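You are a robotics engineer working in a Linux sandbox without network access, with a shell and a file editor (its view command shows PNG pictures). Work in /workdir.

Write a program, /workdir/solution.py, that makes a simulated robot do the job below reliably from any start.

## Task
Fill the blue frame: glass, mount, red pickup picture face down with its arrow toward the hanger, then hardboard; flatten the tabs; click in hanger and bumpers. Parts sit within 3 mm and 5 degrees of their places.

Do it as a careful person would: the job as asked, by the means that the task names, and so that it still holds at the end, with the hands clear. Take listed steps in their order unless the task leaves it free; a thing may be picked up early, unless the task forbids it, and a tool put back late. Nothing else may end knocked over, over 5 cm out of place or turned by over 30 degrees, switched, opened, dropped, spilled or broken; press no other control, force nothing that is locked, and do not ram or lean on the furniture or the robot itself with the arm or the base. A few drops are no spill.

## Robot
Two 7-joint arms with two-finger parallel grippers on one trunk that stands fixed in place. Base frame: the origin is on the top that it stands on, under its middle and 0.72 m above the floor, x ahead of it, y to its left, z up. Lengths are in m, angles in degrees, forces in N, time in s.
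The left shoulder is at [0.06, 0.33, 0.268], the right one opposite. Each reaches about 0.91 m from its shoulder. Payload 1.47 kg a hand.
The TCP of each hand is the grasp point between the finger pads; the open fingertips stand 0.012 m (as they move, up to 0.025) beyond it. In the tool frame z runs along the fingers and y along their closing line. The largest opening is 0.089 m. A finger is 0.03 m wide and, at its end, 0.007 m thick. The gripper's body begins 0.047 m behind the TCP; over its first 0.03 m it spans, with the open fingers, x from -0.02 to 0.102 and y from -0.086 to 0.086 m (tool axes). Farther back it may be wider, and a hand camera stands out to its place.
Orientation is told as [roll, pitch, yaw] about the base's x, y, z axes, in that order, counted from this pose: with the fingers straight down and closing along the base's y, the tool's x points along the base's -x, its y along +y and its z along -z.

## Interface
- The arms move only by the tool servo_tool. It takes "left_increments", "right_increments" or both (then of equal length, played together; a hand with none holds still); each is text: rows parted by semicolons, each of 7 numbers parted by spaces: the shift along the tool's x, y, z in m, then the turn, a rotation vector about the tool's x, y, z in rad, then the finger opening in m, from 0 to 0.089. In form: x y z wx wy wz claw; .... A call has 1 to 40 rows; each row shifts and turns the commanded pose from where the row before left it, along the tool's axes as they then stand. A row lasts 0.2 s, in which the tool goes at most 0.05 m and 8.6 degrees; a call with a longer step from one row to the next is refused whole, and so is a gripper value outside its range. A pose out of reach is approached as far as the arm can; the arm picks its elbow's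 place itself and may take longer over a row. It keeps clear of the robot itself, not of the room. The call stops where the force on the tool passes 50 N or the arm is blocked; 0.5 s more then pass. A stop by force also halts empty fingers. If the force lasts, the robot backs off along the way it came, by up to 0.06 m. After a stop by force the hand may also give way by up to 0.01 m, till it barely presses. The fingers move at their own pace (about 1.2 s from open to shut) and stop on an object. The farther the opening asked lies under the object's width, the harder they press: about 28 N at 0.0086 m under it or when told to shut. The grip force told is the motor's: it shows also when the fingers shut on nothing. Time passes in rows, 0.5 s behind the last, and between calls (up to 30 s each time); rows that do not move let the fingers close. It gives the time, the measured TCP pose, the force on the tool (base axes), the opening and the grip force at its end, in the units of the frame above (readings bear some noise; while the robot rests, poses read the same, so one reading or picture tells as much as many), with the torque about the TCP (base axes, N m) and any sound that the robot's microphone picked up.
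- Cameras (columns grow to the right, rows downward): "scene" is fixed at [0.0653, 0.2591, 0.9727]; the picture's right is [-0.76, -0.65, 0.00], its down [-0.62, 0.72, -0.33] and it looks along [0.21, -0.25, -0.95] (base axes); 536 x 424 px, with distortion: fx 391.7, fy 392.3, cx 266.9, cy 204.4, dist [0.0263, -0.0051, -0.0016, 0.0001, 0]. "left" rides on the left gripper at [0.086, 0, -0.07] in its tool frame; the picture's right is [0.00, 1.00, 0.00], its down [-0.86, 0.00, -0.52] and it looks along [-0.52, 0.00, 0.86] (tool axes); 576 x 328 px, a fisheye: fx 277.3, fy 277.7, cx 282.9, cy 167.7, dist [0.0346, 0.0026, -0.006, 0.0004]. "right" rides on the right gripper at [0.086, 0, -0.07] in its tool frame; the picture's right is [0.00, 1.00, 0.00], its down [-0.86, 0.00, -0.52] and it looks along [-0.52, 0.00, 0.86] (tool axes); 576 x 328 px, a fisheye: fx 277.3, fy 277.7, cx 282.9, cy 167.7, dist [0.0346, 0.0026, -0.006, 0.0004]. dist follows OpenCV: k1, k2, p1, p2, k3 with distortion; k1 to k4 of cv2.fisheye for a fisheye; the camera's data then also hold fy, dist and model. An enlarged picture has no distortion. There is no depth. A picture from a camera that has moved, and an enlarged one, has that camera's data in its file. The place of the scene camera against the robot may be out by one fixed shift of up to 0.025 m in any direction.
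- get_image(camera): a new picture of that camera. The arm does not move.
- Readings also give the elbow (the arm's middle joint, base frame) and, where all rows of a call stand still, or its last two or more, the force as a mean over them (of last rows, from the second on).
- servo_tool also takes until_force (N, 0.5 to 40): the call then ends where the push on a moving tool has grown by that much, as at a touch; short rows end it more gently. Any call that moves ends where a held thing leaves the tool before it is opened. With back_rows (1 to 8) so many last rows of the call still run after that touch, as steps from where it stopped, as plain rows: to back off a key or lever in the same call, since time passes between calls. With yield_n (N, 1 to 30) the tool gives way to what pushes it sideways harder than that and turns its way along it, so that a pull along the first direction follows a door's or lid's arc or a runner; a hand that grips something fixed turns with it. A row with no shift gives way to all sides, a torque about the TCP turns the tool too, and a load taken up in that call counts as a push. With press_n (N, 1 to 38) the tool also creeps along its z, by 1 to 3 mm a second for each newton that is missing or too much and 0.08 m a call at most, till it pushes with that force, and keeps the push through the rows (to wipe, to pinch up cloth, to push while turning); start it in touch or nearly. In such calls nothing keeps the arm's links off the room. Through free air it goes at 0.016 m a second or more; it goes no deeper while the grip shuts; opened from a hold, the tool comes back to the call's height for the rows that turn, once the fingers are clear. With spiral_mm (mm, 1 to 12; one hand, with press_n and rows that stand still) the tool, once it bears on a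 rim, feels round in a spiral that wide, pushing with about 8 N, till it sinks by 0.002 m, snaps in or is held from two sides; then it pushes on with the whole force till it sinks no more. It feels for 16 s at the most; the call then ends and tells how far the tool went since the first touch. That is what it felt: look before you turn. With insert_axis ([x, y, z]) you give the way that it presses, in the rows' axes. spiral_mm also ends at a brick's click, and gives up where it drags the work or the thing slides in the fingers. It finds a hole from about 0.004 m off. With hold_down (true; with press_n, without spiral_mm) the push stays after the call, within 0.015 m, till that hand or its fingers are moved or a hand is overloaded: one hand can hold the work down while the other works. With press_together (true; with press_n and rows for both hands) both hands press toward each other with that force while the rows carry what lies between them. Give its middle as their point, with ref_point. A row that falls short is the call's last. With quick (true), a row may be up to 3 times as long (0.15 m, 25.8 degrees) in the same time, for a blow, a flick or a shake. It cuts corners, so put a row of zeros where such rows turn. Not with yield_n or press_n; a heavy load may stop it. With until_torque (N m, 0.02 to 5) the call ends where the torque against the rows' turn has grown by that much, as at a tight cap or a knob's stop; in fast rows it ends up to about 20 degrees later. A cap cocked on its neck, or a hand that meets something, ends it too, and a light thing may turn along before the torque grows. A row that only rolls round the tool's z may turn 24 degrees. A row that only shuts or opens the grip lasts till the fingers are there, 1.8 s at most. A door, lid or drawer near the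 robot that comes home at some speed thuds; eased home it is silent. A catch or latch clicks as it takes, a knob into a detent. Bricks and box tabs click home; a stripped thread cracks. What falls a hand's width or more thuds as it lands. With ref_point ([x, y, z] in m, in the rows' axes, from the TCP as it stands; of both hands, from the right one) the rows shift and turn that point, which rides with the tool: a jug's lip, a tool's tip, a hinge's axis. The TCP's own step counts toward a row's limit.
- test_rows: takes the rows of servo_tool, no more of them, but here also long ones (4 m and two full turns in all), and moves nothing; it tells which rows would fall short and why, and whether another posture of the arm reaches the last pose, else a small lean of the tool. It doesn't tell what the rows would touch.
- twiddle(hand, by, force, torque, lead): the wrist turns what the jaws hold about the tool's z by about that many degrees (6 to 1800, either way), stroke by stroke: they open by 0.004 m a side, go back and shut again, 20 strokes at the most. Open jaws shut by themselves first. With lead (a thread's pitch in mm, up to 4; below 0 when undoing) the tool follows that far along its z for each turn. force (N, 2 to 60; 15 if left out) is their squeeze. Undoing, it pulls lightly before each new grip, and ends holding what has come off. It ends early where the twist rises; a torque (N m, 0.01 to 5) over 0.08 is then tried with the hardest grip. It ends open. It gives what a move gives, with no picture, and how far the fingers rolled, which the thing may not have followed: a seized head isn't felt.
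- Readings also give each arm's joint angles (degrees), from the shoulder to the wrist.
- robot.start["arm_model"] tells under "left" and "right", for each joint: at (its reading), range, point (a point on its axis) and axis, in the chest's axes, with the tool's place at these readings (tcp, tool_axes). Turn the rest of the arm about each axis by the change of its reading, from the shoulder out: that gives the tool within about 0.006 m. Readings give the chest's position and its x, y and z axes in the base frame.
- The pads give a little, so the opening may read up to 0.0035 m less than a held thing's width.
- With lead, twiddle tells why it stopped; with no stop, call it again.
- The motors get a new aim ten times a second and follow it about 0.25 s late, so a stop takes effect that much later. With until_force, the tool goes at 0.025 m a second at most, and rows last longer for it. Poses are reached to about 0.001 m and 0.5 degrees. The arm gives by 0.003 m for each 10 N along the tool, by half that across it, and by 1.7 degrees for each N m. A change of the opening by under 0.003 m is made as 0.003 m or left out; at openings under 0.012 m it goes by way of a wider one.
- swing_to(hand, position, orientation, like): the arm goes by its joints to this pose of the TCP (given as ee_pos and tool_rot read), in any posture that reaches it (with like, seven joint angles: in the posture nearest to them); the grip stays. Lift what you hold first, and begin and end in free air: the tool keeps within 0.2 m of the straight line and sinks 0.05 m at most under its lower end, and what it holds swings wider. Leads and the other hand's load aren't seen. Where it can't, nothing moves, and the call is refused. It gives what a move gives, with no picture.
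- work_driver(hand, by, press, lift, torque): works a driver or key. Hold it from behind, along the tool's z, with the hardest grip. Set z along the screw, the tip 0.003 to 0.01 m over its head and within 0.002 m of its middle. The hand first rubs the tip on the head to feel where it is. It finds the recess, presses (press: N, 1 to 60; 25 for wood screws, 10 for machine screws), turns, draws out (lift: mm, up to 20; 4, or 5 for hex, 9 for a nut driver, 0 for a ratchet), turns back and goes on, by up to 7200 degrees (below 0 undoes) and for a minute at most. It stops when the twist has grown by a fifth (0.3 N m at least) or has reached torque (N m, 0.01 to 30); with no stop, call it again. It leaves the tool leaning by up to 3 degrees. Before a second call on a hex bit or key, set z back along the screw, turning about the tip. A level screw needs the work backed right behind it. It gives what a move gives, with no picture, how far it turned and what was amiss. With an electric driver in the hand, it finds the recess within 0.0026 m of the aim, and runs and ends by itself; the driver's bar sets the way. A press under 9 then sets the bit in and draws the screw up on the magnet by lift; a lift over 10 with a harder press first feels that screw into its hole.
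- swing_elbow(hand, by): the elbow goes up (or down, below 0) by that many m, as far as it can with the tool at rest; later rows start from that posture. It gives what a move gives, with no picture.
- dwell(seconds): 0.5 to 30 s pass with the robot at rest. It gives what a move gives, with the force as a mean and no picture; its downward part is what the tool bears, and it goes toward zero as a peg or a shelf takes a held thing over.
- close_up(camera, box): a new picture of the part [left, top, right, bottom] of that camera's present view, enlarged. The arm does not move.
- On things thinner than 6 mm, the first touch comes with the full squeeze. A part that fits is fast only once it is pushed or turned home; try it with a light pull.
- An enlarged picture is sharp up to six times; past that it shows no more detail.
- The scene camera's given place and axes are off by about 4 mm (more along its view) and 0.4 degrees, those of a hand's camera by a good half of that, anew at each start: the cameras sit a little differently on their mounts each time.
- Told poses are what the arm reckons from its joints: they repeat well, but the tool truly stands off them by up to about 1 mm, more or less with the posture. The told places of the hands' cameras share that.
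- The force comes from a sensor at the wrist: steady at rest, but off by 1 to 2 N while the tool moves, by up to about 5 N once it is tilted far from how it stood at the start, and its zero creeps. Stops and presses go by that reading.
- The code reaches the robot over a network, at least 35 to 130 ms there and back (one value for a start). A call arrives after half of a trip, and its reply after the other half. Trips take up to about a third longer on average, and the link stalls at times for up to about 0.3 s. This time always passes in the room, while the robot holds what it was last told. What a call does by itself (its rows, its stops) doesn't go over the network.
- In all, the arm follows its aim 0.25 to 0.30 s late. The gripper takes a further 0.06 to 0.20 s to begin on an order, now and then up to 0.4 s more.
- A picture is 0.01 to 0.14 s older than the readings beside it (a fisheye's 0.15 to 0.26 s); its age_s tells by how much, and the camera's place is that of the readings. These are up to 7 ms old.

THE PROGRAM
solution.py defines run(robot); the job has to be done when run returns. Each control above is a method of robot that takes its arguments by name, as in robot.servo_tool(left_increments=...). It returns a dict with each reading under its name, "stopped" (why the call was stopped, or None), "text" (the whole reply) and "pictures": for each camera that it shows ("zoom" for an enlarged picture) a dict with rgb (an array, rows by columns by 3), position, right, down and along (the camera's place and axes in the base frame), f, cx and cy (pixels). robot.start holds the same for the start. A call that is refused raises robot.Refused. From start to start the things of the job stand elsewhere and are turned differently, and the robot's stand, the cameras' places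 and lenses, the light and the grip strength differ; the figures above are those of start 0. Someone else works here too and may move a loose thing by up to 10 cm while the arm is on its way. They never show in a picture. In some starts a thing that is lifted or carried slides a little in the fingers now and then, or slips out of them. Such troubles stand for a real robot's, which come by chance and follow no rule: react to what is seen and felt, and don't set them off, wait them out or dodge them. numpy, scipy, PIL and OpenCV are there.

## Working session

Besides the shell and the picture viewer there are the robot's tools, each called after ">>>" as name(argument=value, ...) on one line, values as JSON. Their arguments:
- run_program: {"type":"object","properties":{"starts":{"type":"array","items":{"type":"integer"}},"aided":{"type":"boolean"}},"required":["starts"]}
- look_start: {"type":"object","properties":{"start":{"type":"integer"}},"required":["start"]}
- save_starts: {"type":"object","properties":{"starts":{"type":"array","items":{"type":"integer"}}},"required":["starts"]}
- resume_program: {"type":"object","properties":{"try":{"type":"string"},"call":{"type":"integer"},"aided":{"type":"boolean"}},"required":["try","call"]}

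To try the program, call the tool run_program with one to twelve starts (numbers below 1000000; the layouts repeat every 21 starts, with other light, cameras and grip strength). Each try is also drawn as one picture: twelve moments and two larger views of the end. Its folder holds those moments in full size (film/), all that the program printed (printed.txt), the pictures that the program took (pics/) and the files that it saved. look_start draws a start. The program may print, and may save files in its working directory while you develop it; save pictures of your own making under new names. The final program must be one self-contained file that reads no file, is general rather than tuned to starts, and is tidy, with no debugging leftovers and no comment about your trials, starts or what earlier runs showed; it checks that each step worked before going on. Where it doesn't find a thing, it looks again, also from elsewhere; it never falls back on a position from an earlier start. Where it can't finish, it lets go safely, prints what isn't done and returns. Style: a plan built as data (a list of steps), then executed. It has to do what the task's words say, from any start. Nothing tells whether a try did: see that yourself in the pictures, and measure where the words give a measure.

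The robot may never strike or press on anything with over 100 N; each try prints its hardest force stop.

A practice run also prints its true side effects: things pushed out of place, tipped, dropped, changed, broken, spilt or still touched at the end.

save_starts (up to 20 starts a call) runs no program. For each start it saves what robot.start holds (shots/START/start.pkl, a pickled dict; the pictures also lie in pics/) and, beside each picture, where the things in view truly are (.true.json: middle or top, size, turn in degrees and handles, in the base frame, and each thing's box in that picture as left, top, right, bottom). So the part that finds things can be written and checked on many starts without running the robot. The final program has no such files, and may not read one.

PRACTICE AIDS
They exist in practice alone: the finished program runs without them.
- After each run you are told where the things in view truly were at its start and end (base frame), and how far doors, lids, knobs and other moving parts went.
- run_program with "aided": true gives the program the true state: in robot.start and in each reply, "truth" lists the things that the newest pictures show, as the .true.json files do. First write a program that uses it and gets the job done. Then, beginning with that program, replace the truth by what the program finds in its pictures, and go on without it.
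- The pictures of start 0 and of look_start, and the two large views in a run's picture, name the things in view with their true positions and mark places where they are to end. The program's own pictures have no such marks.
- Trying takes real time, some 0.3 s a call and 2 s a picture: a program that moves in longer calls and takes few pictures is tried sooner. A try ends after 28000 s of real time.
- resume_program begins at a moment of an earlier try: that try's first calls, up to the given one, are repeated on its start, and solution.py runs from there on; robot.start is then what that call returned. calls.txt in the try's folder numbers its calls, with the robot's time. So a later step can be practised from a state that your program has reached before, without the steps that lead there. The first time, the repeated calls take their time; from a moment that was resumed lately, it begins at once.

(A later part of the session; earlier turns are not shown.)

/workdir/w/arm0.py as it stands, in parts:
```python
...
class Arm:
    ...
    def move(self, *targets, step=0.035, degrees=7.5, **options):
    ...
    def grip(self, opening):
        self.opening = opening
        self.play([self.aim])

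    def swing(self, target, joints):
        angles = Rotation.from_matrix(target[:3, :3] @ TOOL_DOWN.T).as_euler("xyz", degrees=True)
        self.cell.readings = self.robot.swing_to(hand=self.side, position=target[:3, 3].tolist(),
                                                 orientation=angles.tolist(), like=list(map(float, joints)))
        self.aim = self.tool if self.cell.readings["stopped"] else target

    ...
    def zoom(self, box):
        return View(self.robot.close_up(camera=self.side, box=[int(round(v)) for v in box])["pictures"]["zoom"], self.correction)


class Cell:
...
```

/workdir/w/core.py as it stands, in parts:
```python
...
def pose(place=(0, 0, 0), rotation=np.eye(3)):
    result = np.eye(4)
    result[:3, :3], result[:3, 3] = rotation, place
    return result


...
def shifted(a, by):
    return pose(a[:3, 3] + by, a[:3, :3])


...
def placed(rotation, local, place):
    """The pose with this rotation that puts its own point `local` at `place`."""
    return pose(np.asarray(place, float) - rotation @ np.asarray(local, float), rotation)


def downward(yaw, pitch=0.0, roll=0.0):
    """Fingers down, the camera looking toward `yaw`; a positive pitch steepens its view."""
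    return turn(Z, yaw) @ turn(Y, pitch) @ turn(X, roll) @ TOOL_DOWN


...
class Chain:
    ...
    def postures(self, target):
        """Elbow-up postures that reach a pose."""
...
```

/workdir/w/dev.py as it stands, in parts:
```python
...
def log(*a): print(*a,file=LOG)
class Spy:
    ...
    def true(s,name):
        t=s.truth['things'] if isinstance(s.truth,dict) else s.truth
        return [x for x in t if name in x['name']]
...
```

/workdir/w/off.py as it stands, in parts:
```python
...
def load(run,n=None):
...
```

```bash
cd /workdir; cat w/arm0.py; cat w/dev.py; cat w/e6.py; cat w/e8.py
```

```text
# --------------------------------------------------------------------------- arms
OPEN = 0.088


class Arm:
    def __init__(self, cell, side):
        self.cell, self.robot, self.side = cell, cell.robot, side
        start = self.robot.start
        self.chain = Chain(cell.arm_model[side], pose(start["chest position"], np.array(start["chest axes"]).T))
        self.aim = self.tool
        self.opening = min(OPEN, self.width)
        self.correction = np.eye(4)

    def reading(self, name):
        return np.array(self.cell.readings[f"{self.side}_{name}"], float)

    @property
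    def tool(self):
        angles = Rotation.from_euler("xyz", self.reading("tool_rot"), degrees=True)
        return pose(self.reading("ee_pos"), angles.as_matrix() @ TOOL_DOWN)

    @property
    def joints(self):
        return self.reading("joint angles")

    @property
    def width(self):
        return float(self.reading("grip_width"))

    def rows(self, path):
        text, here = [], self.aim
        for there in path:
            step = inverse(here) @ there
            text.append(" ".join(f"{v:.6f}" for v in (*step[:3, 3], *rotvec(step[:3, :3]), self.opening)))
            here = there
        return "; ".join(text)

    def play(self, path, **options):
        """One call of the servo, a row to each pose; gives why it stopped, or None."""
        reply = self.robot.servo_tool(**{f"{self.side}_increments": self.rows(path)}, **options)
        self.cell.readings = reply
        self.aim = self.tool if reply["stopped"] or "press_n" in options else path[-1]
        return reply["stopped"]

    def move(self, *targets, step=0.035, degrees=7.5, **options):
        path = [self.aim]
        for target in targets:
            path += between(path[-1], target, step, degrees)
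        for first in range(1, len(path), 40):
            stopped = self.play(path[first:first + 40], **options)
            if stopped:
                return stopped
        return None

    def grip(self, opening):
        self.opening = opening
        self.play([self.aim])

    def swing(self, target, joints):
        angles = Rotation.from_matrix(target[:3, :3] @ TOOL_DOWN.T).as_euler("xyz", degrees=True)
        self.cell.readings = self.robot.swing_to(hand=self.side, position=target[:3, 3].tolist(),
                                                 orientation=angles.tolist(), like=list(map(float, joints)))
        self.aim = self.tool if self.cell.readings["stopped"] else target

    def settle(self, target, local=(0, 0, 0), within=0.0003, tries=4):
        for _ in range(tries):
            tool = self.tool
            if np.linalg.norm(apply(tool, local) - apply(target, local)) < within and gap(tool, target)[1] < 0.3:
                break
            self.move(self.aim @ inverse(tool) @ target)

    def wide(self):
        return View(self.robot.get_image(camera=self.side)["pictures"][self.side], self.correction)

    def zoom(self, box):
        return View(self.robot.close_up(camera=self.side, box=[int(round(v)) for v in box])["pictures"]["zoom"], self.correction)


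class Cell:
    def __init__(self, robot):
        self.robot, self.readings = robot, robot.start
        self.arm_model = robot.start.get("arm_model") or ARM_MODEL
        self.left, self.right = Arm(self, "left"), Arm(self, "right")


ARM_MODEL = {'left': {'at': [61.67, -30.41, -24.45, 125.7, -12.21, 82.55, -138.11], 'range': [[-175.0, 175.0], [-116.0, 118.0], [-175.0, 175.0], [-3.0, 181.0], [-175.0, 175.0], [-95.0, 178.0], [-175.0, 175.0]], 'point': [[0.06, 0.33, 0.0], [0.06, 0.33, 0.0], [-0.0104, 0.4605, 0.2527], [0.0283, 0.4346, 0.2769], [0.2995, 0.2136, 0.3078], [0.2995, 0.2136, 0.3078], [0.3562, 0.1629, 0.2109]], 'axis': [[0.0, 0.0, -1.0], [0.8802, 0.4745, 0.0], [0.2402, -0.4455, -0.8625], [0.6319, 0.7462, -0.2095], [-0.7386, 0.6617, 0.1291], [0.6673, 0.7448, 0.0002], [-0.0005, 0.0002, 1.0]], 'slides': [False, False, False, False, False, False, False], 'tcp': [0.3562, 0.1628, 0.0611], 'tool_axes': [[-1.0, -0.0005, -0.0005], [-0.0005, 1.0, -0.0002], [0.0005, -0.0002, -1.0]]}, 'right': {'at': [63.31, -22.95, -24.49, 122.5, -9.52, 78.78, -137.59], 'range': [[-175.0, 175.0], [-116.0, 118.0], [-175.0, 175.0], [-3.0, 181.0], [-175.0, 175.0], [-95.0, 178.0], [-175.0, 175.0]], 'point': [[0.06, -0.33, 0.0], [0.06, -0.33, 0.0], [0.0087, -0.4321, 0.2698], [0.0479, -0.4025, 0.2885], [0.3154, -0.1753, 0.2965], [0.3154, -0.1753, 0.2965], [0.3715, -0.1241, 0.1994]], 'axis': [[0.0, 0.0, 1.0], [-0.8935, 0.4491, 0.0], [-0.1751, -0.3484, 0.9208], [-0.6417, 0.7497, 0.1616], [0.7238, 0.6617, -0.1954], [-0.6748, 0.738, -0.0006], [-0.0002, -0.001, -1.0]], 'slides': [False, False, False, False, False, False, False], 'tcp': [0.3715, -0.1242, 0.0496], 'tool_axes': [[-1.0, -0.0005, 0.0002], [-0.0005, 1.0, -0.001], [-0.0002, -0.001, -1.0]]}}
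import pickle
np.set_printoptions(precision=2, suppress=True, linewidth=170)
LOG=open('log.txt','w',buffering=1)
def log(*a): print(*a,file=LOG)
class Spy:
    def __init__(s, robot, verbose=True):
        s.r=robot; s.start=robot.start; s.Refused=robot.Refused; s.n=0; s.last=robot.start; s.truth=robot.start.get('truth'); s.verbose=verbose
    def __getattr__(s,name):
        f=getattr(s.r,name)
        def call(**kw):
            r=f(**kw); s.n+=1
            if 'truth' in r: s.truth=r['truth']
            if 'left_ee_pos' in r:
                s.last=r
                if s.verbose:
                  for h in ('left','right'):
                    if h+'_increments' in kw or kw.get('hand')==h or (name=='dwell'):
                        extra={k:v for k,v in kw.items() if 'incre' not in k and k not in('hand','position','orientation','like')}
                        odd={k:v for k,v in r.items() if k not in('stopped','text','t','truth','pictures') and not k.startswith(('left','right','chest'))}
                        log('#%d %.1f %s %s'%(s.n,r['t'],name[:5],h[0]),r[h+'_ee_pos'],r[h+'_tool_rot'],'F',r[h+'_contact_force'],'T',r[h+'_ft_torque'],'w',r[h+'_grip_width'],r[h+'_gripper_force'],'q',[round(x) for x in r[h+'_joint angles']],extra or '',r['stopped'] or '',odd or '')
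            if name in('get_image','close_up'):
                p=list(r['pictures'].values())[0]
                pickle.dump(dict(pic=p,camera=kw['camera'],read={k:v for k,v in s.last.items() if k not in('pictures','truth')},truth=r.get('truth')),open('p%03d.pkl'%s.n,'wb'))
                if s.verbose: log('#%d'%s.n,name,kw)
            return r
        return call
    def true(s,name):
        t=s.truth['things'] if isinstance(s.truth,dict) else s.truth
        return [x for x in t if name in x['name']]
    def say(s,*names):
        for n in names:
            for x in s.true(n): log('   TRUE',x['name'],x['centre'],x.get('yaw'),x.get('tilt'),x.get('foot_top_z'),x.get('now',''))
def tip(w): return 0.012+0.055*(math.sqrt(1-(w/0.11-0.148)**2)-0.75)
def run(robot):
    robot=Spy(robot); c=Cell(robot); a=c.left; b=c.right
    F=pose([0.295,0.01,0.02],turn(Z,-90)); U,V=F[:3,0],F[:3,1]
    T=placed(downward(-270+0,-15),apply(CAMERA_MOUNT,[0,0,0.3]),[0.31,0.01,0.04]); T=placed(downward(90,-35),apply(CAMERA_MOUNT,[0,0,0.33]),[0.31,0.01,0.04])
    T=shifted(T,-Y*0.03)
    b.swing(T,b.chain.postures(T)[0])
    T0=pose([0.39,0.2,0.1],downward(90)); a.swing(shifted(T0,Z*0.12),a.chain.postures(shifted(T0,Z*0.12))[0])
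    for w in (0.0,0.05):
        a.grip(w); a.move(pose([0.41,0.18,0.035],downward(90)))
        a.move(shifted(a.aim,-Z*0.03),until_force=3,step=0.002); a.play([a.aim]*3); a.move(shifted(a.aim,Z*0.02))
    a.move(at_height(a.aim,0.2))
    floor=-0.009
    for name,x,t in (('glass',0.332,0.002),('mount',0.294,0.0015),('picture',0.256,0.001),('hardboard',0.218,0.003)):
        G=pose([x,0.27,0.139],downward(90))
        a.opening=0.022
        H=at_height(G,0.19); a.move(at_height(a.aim,0.2)); a.swing(H,a.chain.postures(H)[0]); a.move(G,step=0.02); a.grip(0.0)
        a.move(H,step=0.015); robot.say(name)
        a.move(shifted(H,-Y*0.2))
        lam=30; R=turn(np.cross(Z,V),lam)@downward(90)
        low=np.array([-0.015,0,0.135])
        O=apply(F,[0,-0.0665+0.002+t/2,floor])
        a.move(placed(R,low,O+Z*0.035+V*0.005),placed(R,low,O+Z*0.013))
        a.settle(placed(R,low,O+Z*0.013),low,0.0006,2)
        a.zoom([233,0,333,100])
        a.move(placed(R,low,O-Z*0.004),until_force=2,step=0.002)
        log('   lower edge',apply(inverse(F),apply(a.tool,low))*1000); a.zoom([233,0,333,100])
        w=0.04; a.grip(w); robot.say(name); b.wide(); robot.say(name)
        side=np.sign(R[:,1]@V); L=0.13
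        path=[]
        th1=math.degrees(math.asin((0.012-floor)/L))
        for th in np.linspace(50,th1,14):
            e=0.006+0.008*(th-th1)/(50-th1)
            E=O+L*(math.cos(math.radians(th))*V+math.sin(math.radians(th))*Z)
            path.append(placed(R,[-0.015,side*w/2,tip(w)-e],E))
        a.move(*path[:9]); b.zoom([180,60,400,280]); robot.say(name)
        a.move(*path[9:]); b.zoom([180,60,400,280]); robot.say(name)
        a.move(shifted(a.aim,V*0.012),step=0.002); b.zoom([180,60,400,280]); robot.say(name,'frame')
        log(a.cell.readings['text'][-300:])
        a.move(shifted(a.aim,Z*0.1)); a.zoom([130,0,436,300]); robot.say(name,'frame')
        floor+=t
def run(robot):
    robot=Spy(robot); c=Cell(robot); a=c.left; b=c.right
    F=pose([0.295,0.01,0.02],turn(Z,-90)); U,V=F[:3,0],F[:3,1]
    tipp=[0,0,0.025]
    a.grip(0.0); a.move(pose([0.33,0.2,0.2],downward(90))); b.grip(0.0)
    R=turn(X,20)@downward(-90); P=apply(F,[0.06,0,-0.002])
    T=placed(R,tipp,P+Z*0.1); b.swing(T,b.chain.postures(T)[0])
    b.move(placed(R,tipp,P+Z*0.012)); b.move(placed(R,tipp,P-Z*0.004),until_force=3,step=0.002)
    b.play([b.aim]*8,press_n=25,hold_down=True); log(c.readings['text'].split('chest')[-1][-300:])
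    for nm,loc,out,z,tilt in (('near right',[-0.05,0.0665,0],V,0.007,0),('far right',[-0.05,-0.0665,0],-V,0.007,20)):
        P=apply(F,loc); R=turn(np.cross(Z,out),tilt)@turn(X,-10)@downward(90)
        a.move(placed(R,tipp,P+out*0.018+Z*0.04),placed(R,tipp,P+out*0.018+Z*z))
        a.move(shifted(a.aim,-out*0.005))
        for k in range(10):
            a.move(shifted(a.aim,-out*0.002),step=0.001); a.wide(); robot.say(nm,'frame')
        for k in range(6):
            a.move(shifted(a.aim,-Z*0.002)); robot.say(nm)
        a.move(shifted(a.aim,Z*0.05)); a.zoom([130,0,436,300]); robot.say(nm,'frame'); log(c.readings['right_contact_force'])
```

```bash
cd /workdir; cat w/ana3.py; cat w/off.py; cat w/pk.py; cat w/tile.py; cat w/lg.sh; ls runs; ls shots/0 shots/0/pics; cat shots/0/pics/*scene*.true.json | head -c 5000
```

```text
exec(open('/workdir/w/off.py').read())
def find_hole(view, centre, radius, normal=Z):
    px = view.project(centre); s=view.scale(centre); r=int(radius*s*1.6+0.004*s)
    if not view.inside(px, r): return None
    x,y=np.round(px).astype(int)
    patch=view.rgb[y-r:y+r+1,x-r:x+r+1,2].astype(float)
    bg=np.percentile(patch,60); 
    n,lab,st,cen=cv2.connectedComponentsWithStats((patch<0.45*bg).astype(np.uint8))
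    ring=view.project(centre+radius*np.array([heading(a) for a in range(0,360,15)])); area=cv2.contourArea(ring.astype(np.float32))
    best=[i for i in range(1,n) if 0.5*area<st[i,4]<1.6*area and st[i,0]>0 and st[i,1]>0 and st[i,0]+st[i,2]<2*r+1 and st[i,1]+st[i,3]<2*r+1]
    if len(best)!=1: return None
    m=(lab==best[0]).astype(np.uint8); m1=cv2.dilate(m,np.ones((5,5))); m2=cv2.dilate(m,np.ones((9,9)))
    bg=np.median(patch[(m2>0)&(m1==0)]); lo=np.percentile(patch[m>0],20)
    w=np.clip((bg-patch)/(bg-lo),0,1)*m1; w=np.clip((w-0.15)/0.7,0,1)
    yy,xx=np.mgrid[-r:r+1,-r:r+1]
    return np.array([x+(w*xx).sum()/w.sum(),y+(w*yy).sum()/w.sum()]), radius*np.sqrt(w.sum()/area)
H=np.array([[0.1015,0.0765,0],[-0.1015,0.0765,0],[0.1015,-0.0765,0],[-0.1015,-0.0765,0],[0.016,0.0765,0],[-0.016,0.0765,0]])
F0=pose([0.295,0.01,0.02],turn(Z,-90))
if __name__=='__main__':
  for run in ('007_start4','007_start3'):
    P=load(run)
    for side in('left','right'):
        obs=[]
        for d in P:
            if d['camera']!=side or 'dist' in d['pic']: continue
            v=View(d['pic'])
            if run[-1]=='4': print(side,six(inverse(d['tool']@CAMERA_MOUNT)@v.told),v.lens[0,0],end=' ')
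            rr=[]
            for i,h in enumerate(H):
                o=find_hole(v,apply(F0,h),0.0023)
                if o: obs.append((v,i,o[0])); rr.append(o[1]*1000)
            if run[-1]=='4': print(np.array(rr))
        def res(x):
            C=nudge(x[:6]); F=F0@nudge(x[6:12]); Hh=H.copy(); Hh[:4,:2]+=np.sign(H[:4,:2])*x[12:14]; Hh[4:,:2]+=np.sign(H[4:,:2])*x[14:16]
            return np.concatenate([(v.project(apply(F,Hh[i]),v.told@C)-p)/v.scale(apply(F,H[i]))*1000 for v,i,p in obs])
        r=least_squares(res,np.zeros(16),x_scale=0.001)
        print(run,side,len(obs),'rms mm',np.sqrt(np.mean(r.fun**2)).round(3),'cam',six(nudge(r.x[:6])),'frame',six(nudge(r.x[6:12])),'holes',r.x[12:]*1000)
import glob,pickle,sys,os
exec(open('/workdir/w/core.py').read())
np.set_printoptions(precision=2, suppress=True, linewidth=170)
def load(run,n=None):
    out=[]
    for f in sorted(glob.glob(f'/workdir/runs/{run}/p[0-9]*.pkl')):
        k=int(os.path.basename(f)[1:-4])
        if n is not None and k not in n: continue
        d=pickle.load(open(f,'rb')); d['n']=k
        if d['camera']!='scene':
            r=d['read']; h=d['camera']
            d['tool']=pose(r[h+'_ee_pos'],Rotation.from_euler('xyz',r[h+'_tool_rot'],degrees=True).as_matrix()@TOOL_DOWN)
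        out.append(d)
    return out
def six(T): return np.r_[T[:3,3]*1000,np.degrees(rotvec(T[:3,:3]))]
# pk.py run cols scale n1 n2 ... -> w/t.png
import sys,pickle,numpy as np,cv2,os,glob
run=sys.argv[1]
if not os.path.isdir(run): run=sorted(glob.glob(f'/workdir/runs/*{run}'))[-1]
cols=int(sys.argv[2]); S=float(sys.argv[3]); ims=[]
ns=sys.argv[4:]
if not ns: ns=[os.path.basename(f)[1:-4] for f in sorted(glob.glob(run+'/p[0-9]*.pkl'))]
for n in ns:
    im=pickle.load(open(f'{run}/p{int(n):03d}.pkl','rb'))['pic']['rgb'][:,:,::-1]
    im=(255*(im/255.)**float(os.environ.get('G',0.75))).astype(np.uint8)
    im=cv2.resize(im,None,fx=S,fy=S,interpolation=cv2.INTER_AREA)
    cv2.putText(im,str(n),(4,14),0,0.5,(0,255,255),1); ims.append(im)
H=max(i.shape[0] for i in ims); W=max(i.shape[1] for i in ims)
rows=-(-len(ims)//cols); T=np.zeros((rows*H,cols*W,3),np.uint8)
for k,i in enumerate(ims): T[k//cols*H:k//cols*H+i.shape[0],k%cols*W:k%cols*W+i.shape[1]]=i
cv2.imwrite('/workdir/w/t.png',T)
import sys, numpy as np, cv2, os
# tile.py out cols files...
out=sys.argv[1]; cols=int(sys.argv[2]); ims=[]
for f in sys.argv[3:]:
    im=cv2.imread(f)
    if os.environ.get('G'): im=(255*(im/255.)**float(os.environ['G'])).astype(np.uint8)
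    if os.environ.get('S'): im=cv2.resize(im,None,fx=float(os.environ['S']),fy=float(os.environ['S']),interpolation=cv2.INTER_AREA)
    cv2.putText(im,os.path.basename(f)[:-4],(4,14),0,0.45,(0,255,255),1); ims.append(im)
H=max(i.shape[0] for i in ims); W=max(i.shape[1] for i in ims)
rows=-(-len(ims)//cols); T=np.zeros((rows*H,cols*W,3),np.uint8)
for k,i in enumerate(ims): T[k//cols*H:k//cols*H+i.shape[0],k%cols*W:k%cols*W+i.shape[1]]=i
cv2.imwrite(out,T)
#!/bin/bash
R=$(ls -d /workdir/runs/*$1 | tail -1)
sed 's/ q \[[^]]*\]//; s/the force on the tool changed by as much as was asked; the commanded pose is now the measured one/TOUCH/; s/stopped in row/row/; s/ (left hand)//; s/ (right hand)//' $R/log.txt | grep -v -E "close_up|get_image" | cut -c1-${W:-220}
002_start1
004_start4
005_start4
006_start4
007_start3
007_start4
008_start4
009_start4
010_start4
011_start4
shots/0:
pics
start.pkl

shots/0/pics:
000_left.json
000_left.png
000_left.true.json
000_right.json
000_right.png
000_right.true.json
000_scene.json
000_scene.png
000_scene.true.json
{"time_s": 0.0, "things": [{"name": "blue frame", "centre": [0.3, 0.075, 0.011], "size": [0.226, 0.176, 0.018], "yaw": 179.0, "tilt": 0, "foot_top_z": [0.002, 0.02], "box": [190, 160, 304, 269]}, {"name": "glass pane", "centre": [0.332, 0.285, 0.069], "size": [0.18, 0.13, 0.002], "yaw": 90.0, "tilt": 90, "foot_top_z": [0.004, 0.134], "box": [167, 226, 206, 268]}, {"name": "window mount", "centre": [0.294, 0.285, 0.069], "size": [0.18, 0.13, 0.002], "yaw": 90.0, "tilt": 90, "foot_top_z": [0.004, 0.134], "box": [179, 237, 217, 287]}, {"name": "red pickup picture", "centre": [0.256, 0.285, 0.069], "size": [0.18, 0.13, 0.001], "yaw": 90.0, "tilt": 90, "foot_top_z": [0.004, 0.134], "box": [181, 249, 229, 314]}, {"name": "small hardboard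 back", "centre": [0.218, 0.285, 0.069], "size": [0.18, 0.13, 0.003], "yaw": 90.0, "tilt": 90, "foot_top_z": [0.004, 0.134], "box": [182, 260, 240, 330]}, {"name": "wall bumper", "centre": [0.144, -0.129, 0.008], "size": [0.014, 0.014, 0.015], "yaw": -71.0, "tilt": 0, "foot_top_z": [0.0, 0.015], "box": [343, 189, 348, 195]}, {"name": "wall bumper", "centre": [0.31, -0.356, 0.008], "size": [0.014, 0.014, 0.015], "yaw": 170.0, "tilt": 0, "foot_top_z": [0.0, 0.015], "box": [344, 94, 350, 101]}, {"name": "wall bumper", "centre": [0.133, -0.286, 0.008], "size": [0.014, 0.014, 0.015], "yaw": 4.0, "tilt": 0, "foot_top_z": [0.0, 0.015], "box": [382, 149, 388, 155]}, {"name": "wall bumper", "centre": [0.369, -0.196, 0.008], "size": [0.014, 0.014, 0.015], "yaw": 125.0, "tilt": 0, "foot_top_z": [0.0, 0.015], "box": [292, 121, 297, 128]}, {"name": "brass hanger", "centre": [0.391, -0.16, 0.006], "size": [0.044, 0.012, 0.015], "yaw": -6.0, "tilt": 90, "foot_top_z": [0.0, 0.012], "box": [274, 122, 287, 135]}, {"name": "near left steel tab", "centre": [0.352, 0.142, 0.026], "handles": [[0.352, 0.143, 0.032]], "moves": "turns", "axis": [-1.0, 0.02, 0.0], "pivot": [0.352, 0.14, 0.019], "now": 100.0, "shut_open": [0.0, 100.0]}, {"name": "near right steel tab", "centre": [0.252, 0.144, 0.026], "handles": [[0.252, 0.145, 0.032]], "moves": "turns", "axis": [-1.0, 0.02, 0.0], "pivot": [0.252, 0.143, 0.019], "now": 100.0, "shut_open": [0.0, 100.0]}, {"name": "far right steel tab", "centre": [0.248, 0.009, 0.026], "handles": [[0.248, 0.007, 0.032]], "moves": "turns", "axis": [1.0, -0.02, 0.0], "pivot": [0.248, 0.01, 0.019], "now": 100.0, "shut_open": [0.0, 100.0]}, {"name": "right steel tab", "centre": [0.207, 0.077, 0.026], "handles": [[0.206, 0.077, 0.032]], "moves": "turns", "axis": [-0.02,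 -1.0, 0.0], "pivot": [0.208, 0.077, 0.019], "now": 100.0, "shut_open": [0.0, 100.0]}]}
```

View /workdir/start0/pics/000_scene.png

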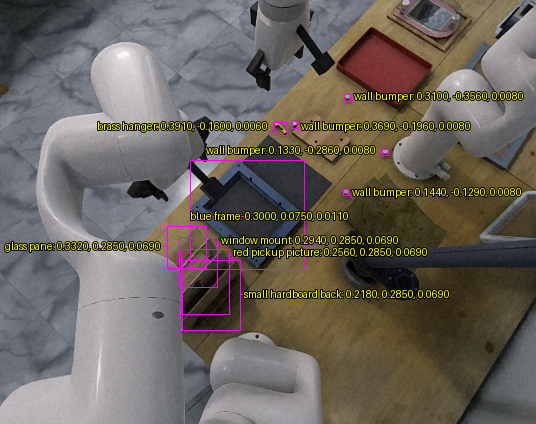

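```bash
cd /workdir; ls runs/004_start4 runs/006_start4 runs/004_start4/pics runs/006_start4/pics | head -100; cat w/e3.py; cat w/e4.py | head -40
```

```text
runs/004_start4:
calls.txt
film
film.png
p001_left.pkl
p002_left.pkl
p003_left.pkl
p004_left.pkl
p005_left.pkl
p006_left.pkl
p007_left.pkl
p008_left.pkl
p009_left.pkl
p010_left.pkl
p011_right.pkl
p012_right.pkl
p013_right.pkl
p014_right.pkl
p015_scene.pkl
pics
printed.txt
solution.py

runs/004_start4/pics:
000_left.json
000_left.png
000_right.json
000_right.png
000_scene.json
000_scene.png
004_left.json
004_left.png
005_zoom.json
005_zoom.png
006_zoom.json
006_zoom.png
009_left.json
009_left.png
010_zoom.json
010_zoom.png
011_zoom.json
011_zoom.png
014_left.json
014_left.png
015_zoom.json
015_zoom.png
018_left.json
018_left.png
019_zoom.json
019_zoom.png
023_right.json
023_right.png
024_zoom.json
024_zoom.png
026_right.json
026_right.png
027_zoom.json
027_zoom.png
028_scene.json
028_scene.png

runs/006_start4:
calls.txt
film
film.png
p001_left.pkl
p002_left.pkl
p003_left.pkl
p004_left.pkl
p005_left.pkl
p006_left.pkl
p007_left.pkl
p008_left.pkl
p009_left.pkl
p010_left.pkl
p011_left.pkl
p012_scene.pkl
pics
printed.txt
solution.py

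runs/006_start4/pics:
000_left.json
000_left.png
000_right.json
000_right.png
000_scene.json
000_scene.png
005_left.json
005_left.png
007_left.json
007_left.png
013_left.json
013_left.png
014_zoom.json
014_zoom.png
016_left.json
016_left.png
017_zoom.json
017_zoom.png
def run(robot):
    b=B(robot)
    b.move('right',[0.42,-0.25,0.3],rpy(0,0,0))
    r=robot.swing_to(hand='left',position=[0.4,0.15,0.25],orientation=[0,0,150],like=[28,-20,0,130,0,75,0]); print(r['text']); b.last=r
    b.move('left',[0.4,0.05,0.2],rpy(0,-50,180))
    b.pic('left')
    b.move('left',[0.4,0.05,0.4],rpy(0,-70,180))
    b.pic('left')
    b.move('left',[0.3,0.1,0.2],rpy(0,0,180))
    rows=b.rows('left',[([0.15,0.0,0.03],rpy(0,0,180))]+[([0.15-0.01*i,0.0,0.03],rpy(0,0,180)) for i in range(1,15)],0.03)
    print(len(rows)); r=robot.test_rows(left_increments=b.txt(rows)); print(r['text']); print(r.keys())
    b.move('left',[0.33,0.2,0.25],rpy(0,0,90))
    b.move('left',[0.332,0.275,0.2],rpy(0,0,90),claw=0.026)
    b.pic('left'); b.pic('left',[183,0,383,200])
    b.move('left',[0.332,0.275,0.139],rpy(0,0,90),v=0.01)
    b.pic('left'); b.pic('left',[183,0,383,200])
    r=b.move('left',[0.332,0.275,0.139],rpy(0,0,90),claw=0.0); print(r['text'])
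    b.pic('left')
    r=b.move('left',[0.332,0.275,0.19],rpy(0,0,90),v=0.01,hold=2); print(r['text'])
    b.move('left',[0.332,0.06,0.19],rpy(0,0,90),v=0.02)
    b.pic('left'); b.pic('left',[233,0,333,100])
    r=b.move('left',[0.295-0.066+0.004+0.135*math.sin(math.radians(25)),0.0,0.025+0.135*math.cos(math.radians(25))],rpy(0,25,0)@R0.T@rpy(0,0,90),v=0.02); print(r['text']); print(r['truth'])
    b.pic('left'); b.pic('left',[233,0,333,100])
    b.pic('scene')
def run(robot):
    robot=Spy(robot); c=Cell(robot)
    F=np.array([0.295,0.01,0.02])
    park={'left':pose([0.40,0.30,0.30],downward(180)),'right':pose([0.38,-0.38,0.28],downward(180))}
    for a in (c.right,c.left): a.swing(park[a.side],a.chain.postures(park[a.side])[0])
    for a in (c.left,c.right):
        sg=1 if a.side=='left' else -1
        a.grip(0.0)
        for yaw,pitch,d in ((90,20,0.26),(180,20,0.26),(270,20,0.26),(180,-10,0.26),(135,5,0.22),(90,0,0.3),(20,20,0.3)):
            R=downward(sg*yaw,pitch)
            T=placed(R,apply(CAMERA_MOUNT,[0,-0.03,d]),F)
            q=a.chain.postures(T)
            print(yaw,pitch,q)
            a.swing(T,q[0])
            a.play([a.aim]*2)
            a.wide(); a.zoom([130,0,436,300])
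        # small corrections
        for k in range(3):
            T=shifted(a.aim,np.array([0.02,-0.01,-0.01])*(-1)**k)
            a.move(T)
            for i in range(4):
                print('   err',(a.tool[:3,3]-T[:3,3])*1000,np.degrees(rotvec(a.tool[:3,:3]@T[:3,:3].T)))
                a.move(a.aim@inverse(a.tool)@T)
        a.swing(park[a.side],a.chain.postures(park[a.side])[0])
```

```bash
cd /workdir; python3 - <<'E'
import json,glob
for s in range(21):
    things={}
    for f in glob.glob(f'shots/{s}/pics/*.true.json'):
        for t in json.load(open(f))['things']:
            things[(t['name'],tuple(t['centre']))]=t
    out=[]
    for (n,c),t in things.items():
        if 'frame' in n: out.insert(0,f"F({c[0]:.3f},{c[1]:.3f}) y{t['yaw']:.0f}")
        if 'hanger' in n: out.append(f"H({c[0]:.3f},{c[1]:.3f},{c[2]:.3f}) y{t['yaw']:.0f} t{t['tilt']}")
        if 'bumper' in n: out.append(f"b({c[0]:.3f},{c[1]:.3f},{c[2]*1000:.0f}{'' if t['tilt']==0 else ' t%d'%t['tilt']})")
    print(s,' '.join(out))
E
```

```text
0 F(0.300,0.075) y179 b(0.144,-0.129,8) b(0.310,-0.356,8) b(0.133,-0.286,8) b(0.369,-0.196,8) H(0.391,-0.160,0.006) y-6 t90
1 F(0.291,0.015) y90 b(0.413,-0.022,8) b(0.175,-0.276,8) b(0.328,-0.330,8) b(0.382,-0.180,8) H(0.117,0.066,0.006) y112 t90
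2 F(0.262,0.029) y111 b(0.433,-0.100,8) b(0.420,-0.190,8) b(0.384,-0.212,8) b(0.361,-0.306,8) H(0.252,-0.340,0.006) y-45 t90
3 F(0.295,0.010) y90 b(0.180,0.037,8) b(0.424,-0.144,8) b(0.379,-0.148,8) b(0.292,-0.309,8) H(0.127,-0.254,0.006) y106 t90
4 F(0.295,0.010) y90 b(0.389,-0.174,8) b(0.146,-0.228,8) b(0.194,-0.208,8) b(0.187,-0.254,8) H(0.178,-0.151,0.006) y9 t90
5 F(0.265,0.025) y-179 b(0.417,0.054,8) b(0.306,-0.314,8) b(0.420,-0.028,8) b(0.389,-0.173,8) H(0.255,-0.325,0.006) y-58 t90
6 F(0.295,0.010) y90 b(0.166,-0.153,8) b(0.433,-0.024,8) b(0.336,-0.334,8) b(0.157,-0.104,8) H(0.131,0.000,0.006) y-109 t90
7 F(0.253,0.031) y92 b(0.388,-0.196,8) b(0.388,0.003,10) b(0.435,0.180,8) b(0.422,0.025,8) H(0.372,-0.303,0.006) y-53 t90
8 F(0.257,0.042) y108 b(0.356,-0.145,8 t180) b(0.280,-0.369,8) b(0.396,-0.190,8) b(0.399,-0.232,8) H(0.169,-0.224,0.006) y-127 t90
9 F(0.323,0.050) y-88 b(0.231,-0.098,10) b(0.282,-0.293,8) b(0.396,-0.228,8) b(0.155,-0.057,8) H(0.395,-0.177,0.006) y-116 t90
10 F(0.296,0.061) y168 b(0.421,-0.176,8) b(0.147,-0.102,8) b(0.155,-0.144,8) b(0.376,-0.327,8) H(0.151,-0.242,0.006) y82 t90
11 F(0.333,-0.037) y-89 b(0.420,-0.268,8) b(0.215,-0.082,10) b(0.350,-0.323,8) b(0.209,0.090,10) H(0.255,-0.250,0.016) y139 t0
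12 F(0.295,0.083) y0 b(0.130,0.026,8) b(0.308,-0.325,8) b(0.140,-0.012,8) b(0.192,-0.217,8) H(0.372,-0.173,0.006) y149 t90
13 F(0.287,0.002) y136 b(0.399,-0.201,8) b(0.266,-0.328,8) b(0.229,-0.322,8) b(0.378,-0.303,8) H(0.390,-0.266,0.006) y-179 t90
14 F(0.229,0.003) y96 b(0.322,-0.144,8) b(0.370,-0.300,8) b(0.147,-0.204,8) b(0.238,-0.314,8) H(0.390,-0.173,0.006) y73 t90
15 F(0.317,-0.013) y-80 b(0.116,-0.016,8) b(0.134,-0.058,8) b(0.349,-0.271,8) b(0.183,-0.102,8) H(0.395,-0.189,0.006) y-116 t90
16 F(0.295,0.010) y90 b(0.385,-0.160,8 t180) b(0.222,-0.266,8) b(0.396,0.181,8) b(0.214,-0.203,8) H(0.421,0.003,0.006) y-104 t90
17 F(0.295,0.010) y90 b(0.213,-0.376,8) b(0.189,-0.156,8) b(0.268,-0.354,8) b(0.081,0.001,8) H(0.120,-0.044,0.006) y-173 t90
18 F(0.289,0.059) y-91 b(0.299,-0.304,8) b(0.434,-0.079,8) b(0.130,-0.142,8) b(0.095,0.000,8) H(0.405,-0.191,0.006) y-179 t90
19 F(0.260,0.056) y3 b(0.297,-0.141,8) b(0.287,-0.337,8) b(0.413,-0.155,8) b(0.412,-0.279,8) H(0.206,-0.301,0.006) y19 t90
20 F(0.316,0.021) y-79 b(0.138,-0.091,8) b(0.177,-0.193,8) b(0.181,-0.154,8) b(0.279,-0.290,8) H(0.409,-0.170,0.006) y-100 t90
```

```bash
cd /workdir; G=0.75 python3 w/tile.py w/t.png 3 runs/004_start4/pics/0{05,06,10,11,15,19}_zoom.png; G=0.75 python3 w/tile.py w/t2.png 2 runs/004_start4/pics/0{24,27}_zoom.png runs/004_start4/pics/0{23,26}_right.png
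```

```text
(no output)
```

View /workdir/w/t.png

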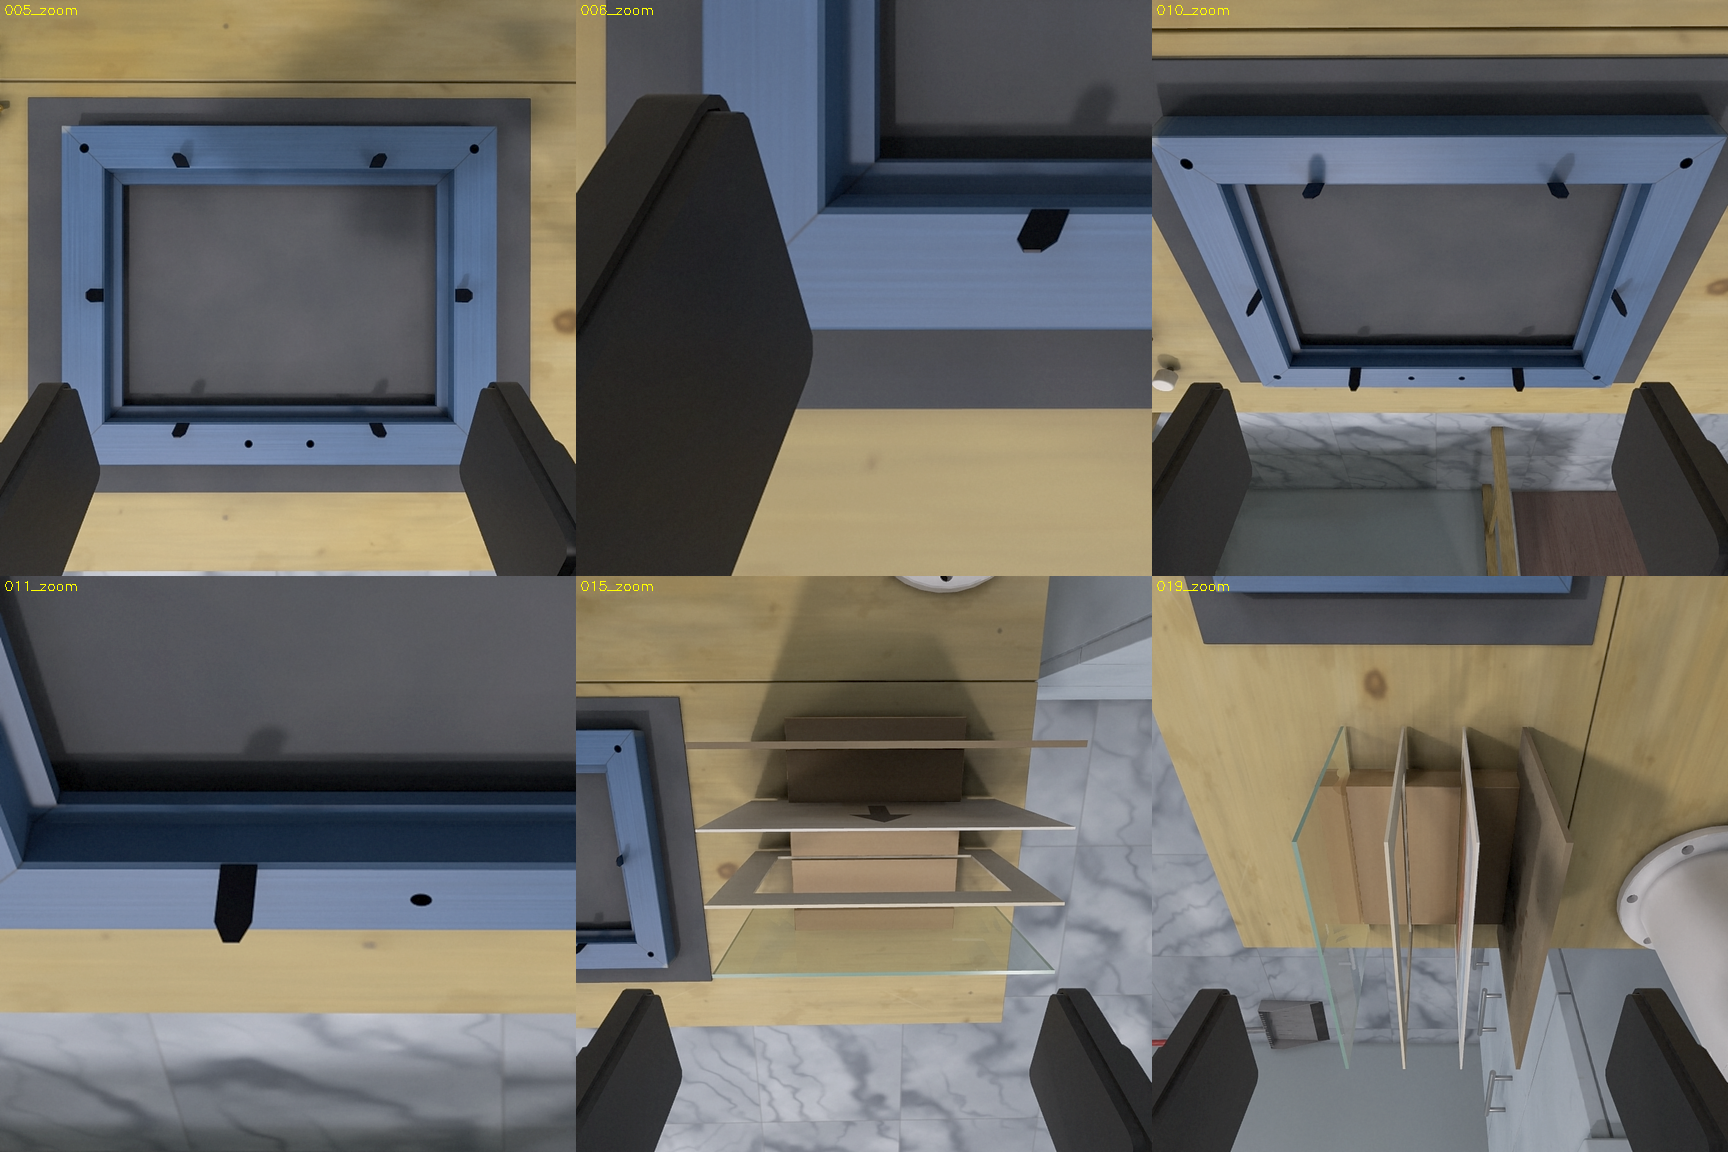

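View /workdir/w/t2.png

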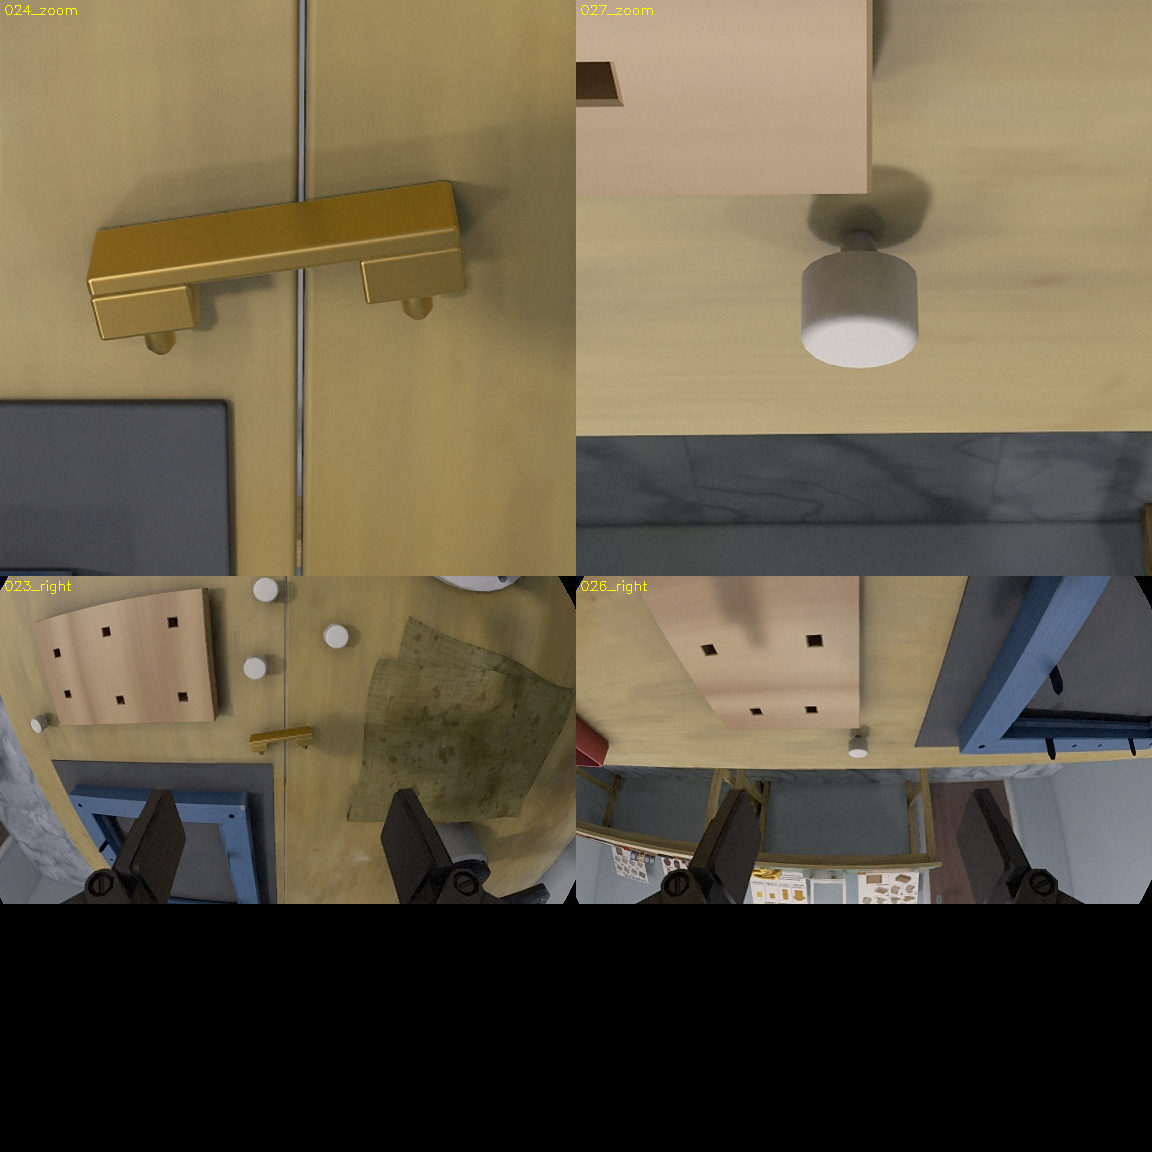

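```bash
cd /workdir; cat > w/e9.py <<'E'
def run(robot):
    robot=Spy(robot,False); c=Cell(robot); a=c.left; b=c.right
    b.grip(0.014); a.grip(0.014)
    def probe(arm,P,yaw,pitch,roll=0):
        R=downward(yaw,pitch,roll)
        T=placed(R,[0,0,0.024],np.array(P)+Z*0.06)
        arm.move(T); arm.move(shifted(T,-Z*0.035),until_force=3,step=0.005)
        st=arm.move(shifted(arm.aim,-Z*0.035),until_force=3,step=0.002); r=c.readings
        t=arm.tool
        log(arm.side,yaw,pitch,roll,'z',t[2,3]*1000,'w',arm.width,'F',r[arm.side+'_contact_force'],'T',r[arm.side+'_ft_torque'],(st or '')[:20])
        arm.move(T)
    T=pose([0.28,-0.35,0.15],downward(180)); b.swing(T,b.chain.postures(T)[0])
    for p in (0,-10,-20,-30,-35,-40,-45): probe(b,[0.27,-0.35,0],180,p)
    b.move(T)
    for r in (10,20,30): probe(b,[0.33,-0.35,0],180,0,r)
    T=pose([0.35,-0.55,0.3],downward(180)); b.swing(T,b.chain.postures(T)[0])
    T=pose([0.40,-0.36,0.15],downward(120)); a.swing(T,a.chain.postures(T)[0])
    for p in (0,10,20,30,45,55,65,70,75): probe(a,[0.40,-0.37,0],110,p)
    a.zoom([183,150,383,328]); a.grip(0.044); a.zoom([183,150,383,328])
E
cat w/core.py w/arm0.py w/dev.py w/e9.py > solution.py
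```

```text
(no output)
```

>>> run_program(starts=[4], aided=true)

```text
start 4: the program crashed; ended at 81 s after 45 calls; force stops 0; side effects: none; picture: runs/012_start4/film.png
truly, at the start (base frame, m): blue frame middle [0.295, 0.01, 0.011], turned 90.0 degrees; glass pane middle [0.332, 0.285, 0.069], turned 90.0 degrees; window mount middle [0.294, 0.285, 0.069], turned 90.0 degrees; red pickup picture middle [0.256, 0.285, 0.069], turned 90.0 degrees; small hardboard back middle [0.218, 0.285, 0.069], turned 90.0 degrees; wall bumper middle [0.389, -0.174, 0.008], turned -91.0 degrees; wall bumper middle [0.146, -0.228, 0.008], turned 132.0 degrees; wall bumper middle [0.194, -0.208, 0.008], turned -108.0 degrees; wall bumper middle [0.187, -0.254, 0.008], turned 74.0 degrees; brass hanger middle [0.178, -0.151, 0.006], turned 9.0 degrees; left steel tab middle [0.295, -0.083, 0.026], turned to 100.0 degrees (shut 0.0, open 100.0); right steel tab middle [0.295, 0.103, 0.026], turned to 100.0 degrees (shut 0.0, open 100.0); far left steel tab middle [0.227, -0.04, 0.026], turned to 100.0 degrees (shut 0.0, open 100.0); far right steel tab middle [0.227, 0.06, 0.026], turned to 100.0 degrees (shut 0.0, open 100.0); scrap tray middle [0.29, -0.5, 0.013], turned 90.0 degrees
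truly, at the end (base frame, m): blue frame middle [0.295, 0.01, 0.011], turned 90.0 degrees; glass pane middle [0.332, 0.285, 0.069], turned 90.0 degrees; window mount middle [0.294, 0.285, 0.069], turned 90.0 degrees; red pickup picture middle [0.256, 0.285, 0.069], turned 90.0 degrees; small hardboard back middle [0.218, 0.285, 0.069], turned 90.0 degrees; wall bumper middle [0.389, -0.174, 0.008], turned -91.0 degrees; wall bumper middle [0.146, -0.228, 0.008], turned 132.0 degrees; wall bumper middle [0.194, -0.208, 0.008], turned -108.0 degrees; wall bumper middle [0.187, -0.254, 0.008], turned 74.0 degrees; brass hanger middle [0.178, -0.151, 0.006], turned 9.0 degrees; scrap tray middle [0.29, -0.5, 0.013], turned 90.0 degrees; right steel tab middle [0.295, 0.103, 0.026], turned to 100.0 degrees (shut 0.0, open 100.0); left steel tab middle [0.295, -0.083, 0.026], turned to 100.0 degrees (shut 0.0, open 100.0)
truly, parts that move: left steel tab turns from 0 (shut) to 100 (open) degrees: 100 at the start, 100 to 100 on the way, 100 at the end; right steel tab turns from 0 (shut) to 100 (open) degrees: 100 at the start, 100 to 100 on the way, 100 at the end; far left steel tab turns from 0 (shut) to 100 (open) degrees: 100 at the start, 100 to 100 on the way, 100 at the end; far right steel tab turns from 0 (shut) to 100 (open) degrees: 100 at the start, 100 to 100 on the way, 100 at the end
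Traceback (most recent call last):
  File "solution.py", line 360, in run
    T=pose([0.40,-0.36,0.15],downward(120)); a.swing(T,a.chain.postures(T)[0])
                                                       ~~~~~~~~~~~~~~~~~~~^^^
IndexError: list index out of range
```

```bash
cd /workdir; cat runs/012_start4/log.txt; sed -i 's/T=pose(\[0.40,-0.36,0.15\],downward(120))/T=pose([0.40,-0.25,0.15],downward(110,15))/; s/for p in (0,10,20,30,45,55,65,70,75): probe(a,\[0.40,-0.37,0\],110,p)/for p in (20,30,45,55,65,70,75): probe(a,[0.40,-0.35,0],110,p)/; /for p in (0,-10/d; /for r in (10,20/d' w/e9.py; cat w/core.py w/arm0.py w/dev.py w/e9.py > solution.py
```

```text
right 180 0 0 z 25.2 w 0.0136 F [-0.2, -0.1, 0.5] T [0.02, -0.01, 0.01] stopped in row 15 (r
right 180 -10 0 z 27.5 w 0.0136 F [-0.3, -0.3, 0.6] T [0.04, 0.0, -0.01] stopped in row 13 (r
right 180 -20 0 z 28.7 w 0.0136 F [0.0, -0.3, 0.4] T [0.04, -0.02, -0.02] stopped in row 11 (r
right 180 -30 0 z 29.3 w 0.0136 F [-0.1, -0.4, 0.6] T [0.05, -0.03, -0.03] stopped in row 11 (r
right 180 -35 0 z 29.2 w 0.0136 F [-0.1, -0.2, 0.7] T [0.03, -0.04, -0.03] stopped in row 10 (r
right 180 -40 0 z 28.8 w 0.0136 F [0.3, -0.3, 0.7] T [0.05, -0.03, -0.05] stopped in row 10 (r
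right 180 -45 0 z 28.5 w 0.0136 F [0.0, -0.4, 0.8] T [0.06, -0.04, -0.05] stopped in row 9 (ri
right 180 0 10 z 27.099999999999998 w 0.0136 F [0.1, -0.1, 0.8] T [0.05, 0.04, 0.0] stopped in row 14 (r
right 180 0 20 z 27.799999999999997 w 0.0136 F [0.1, -0.3, 1.0] T [0.05, 0.02, -0.01] stopped in row 12 (r
right 180 0 30 z 27.7 w 0.0136 F [0.1, -1.0, 1.8] T [0.04, 0.04, -0.02] stopped in row 11 (r
```

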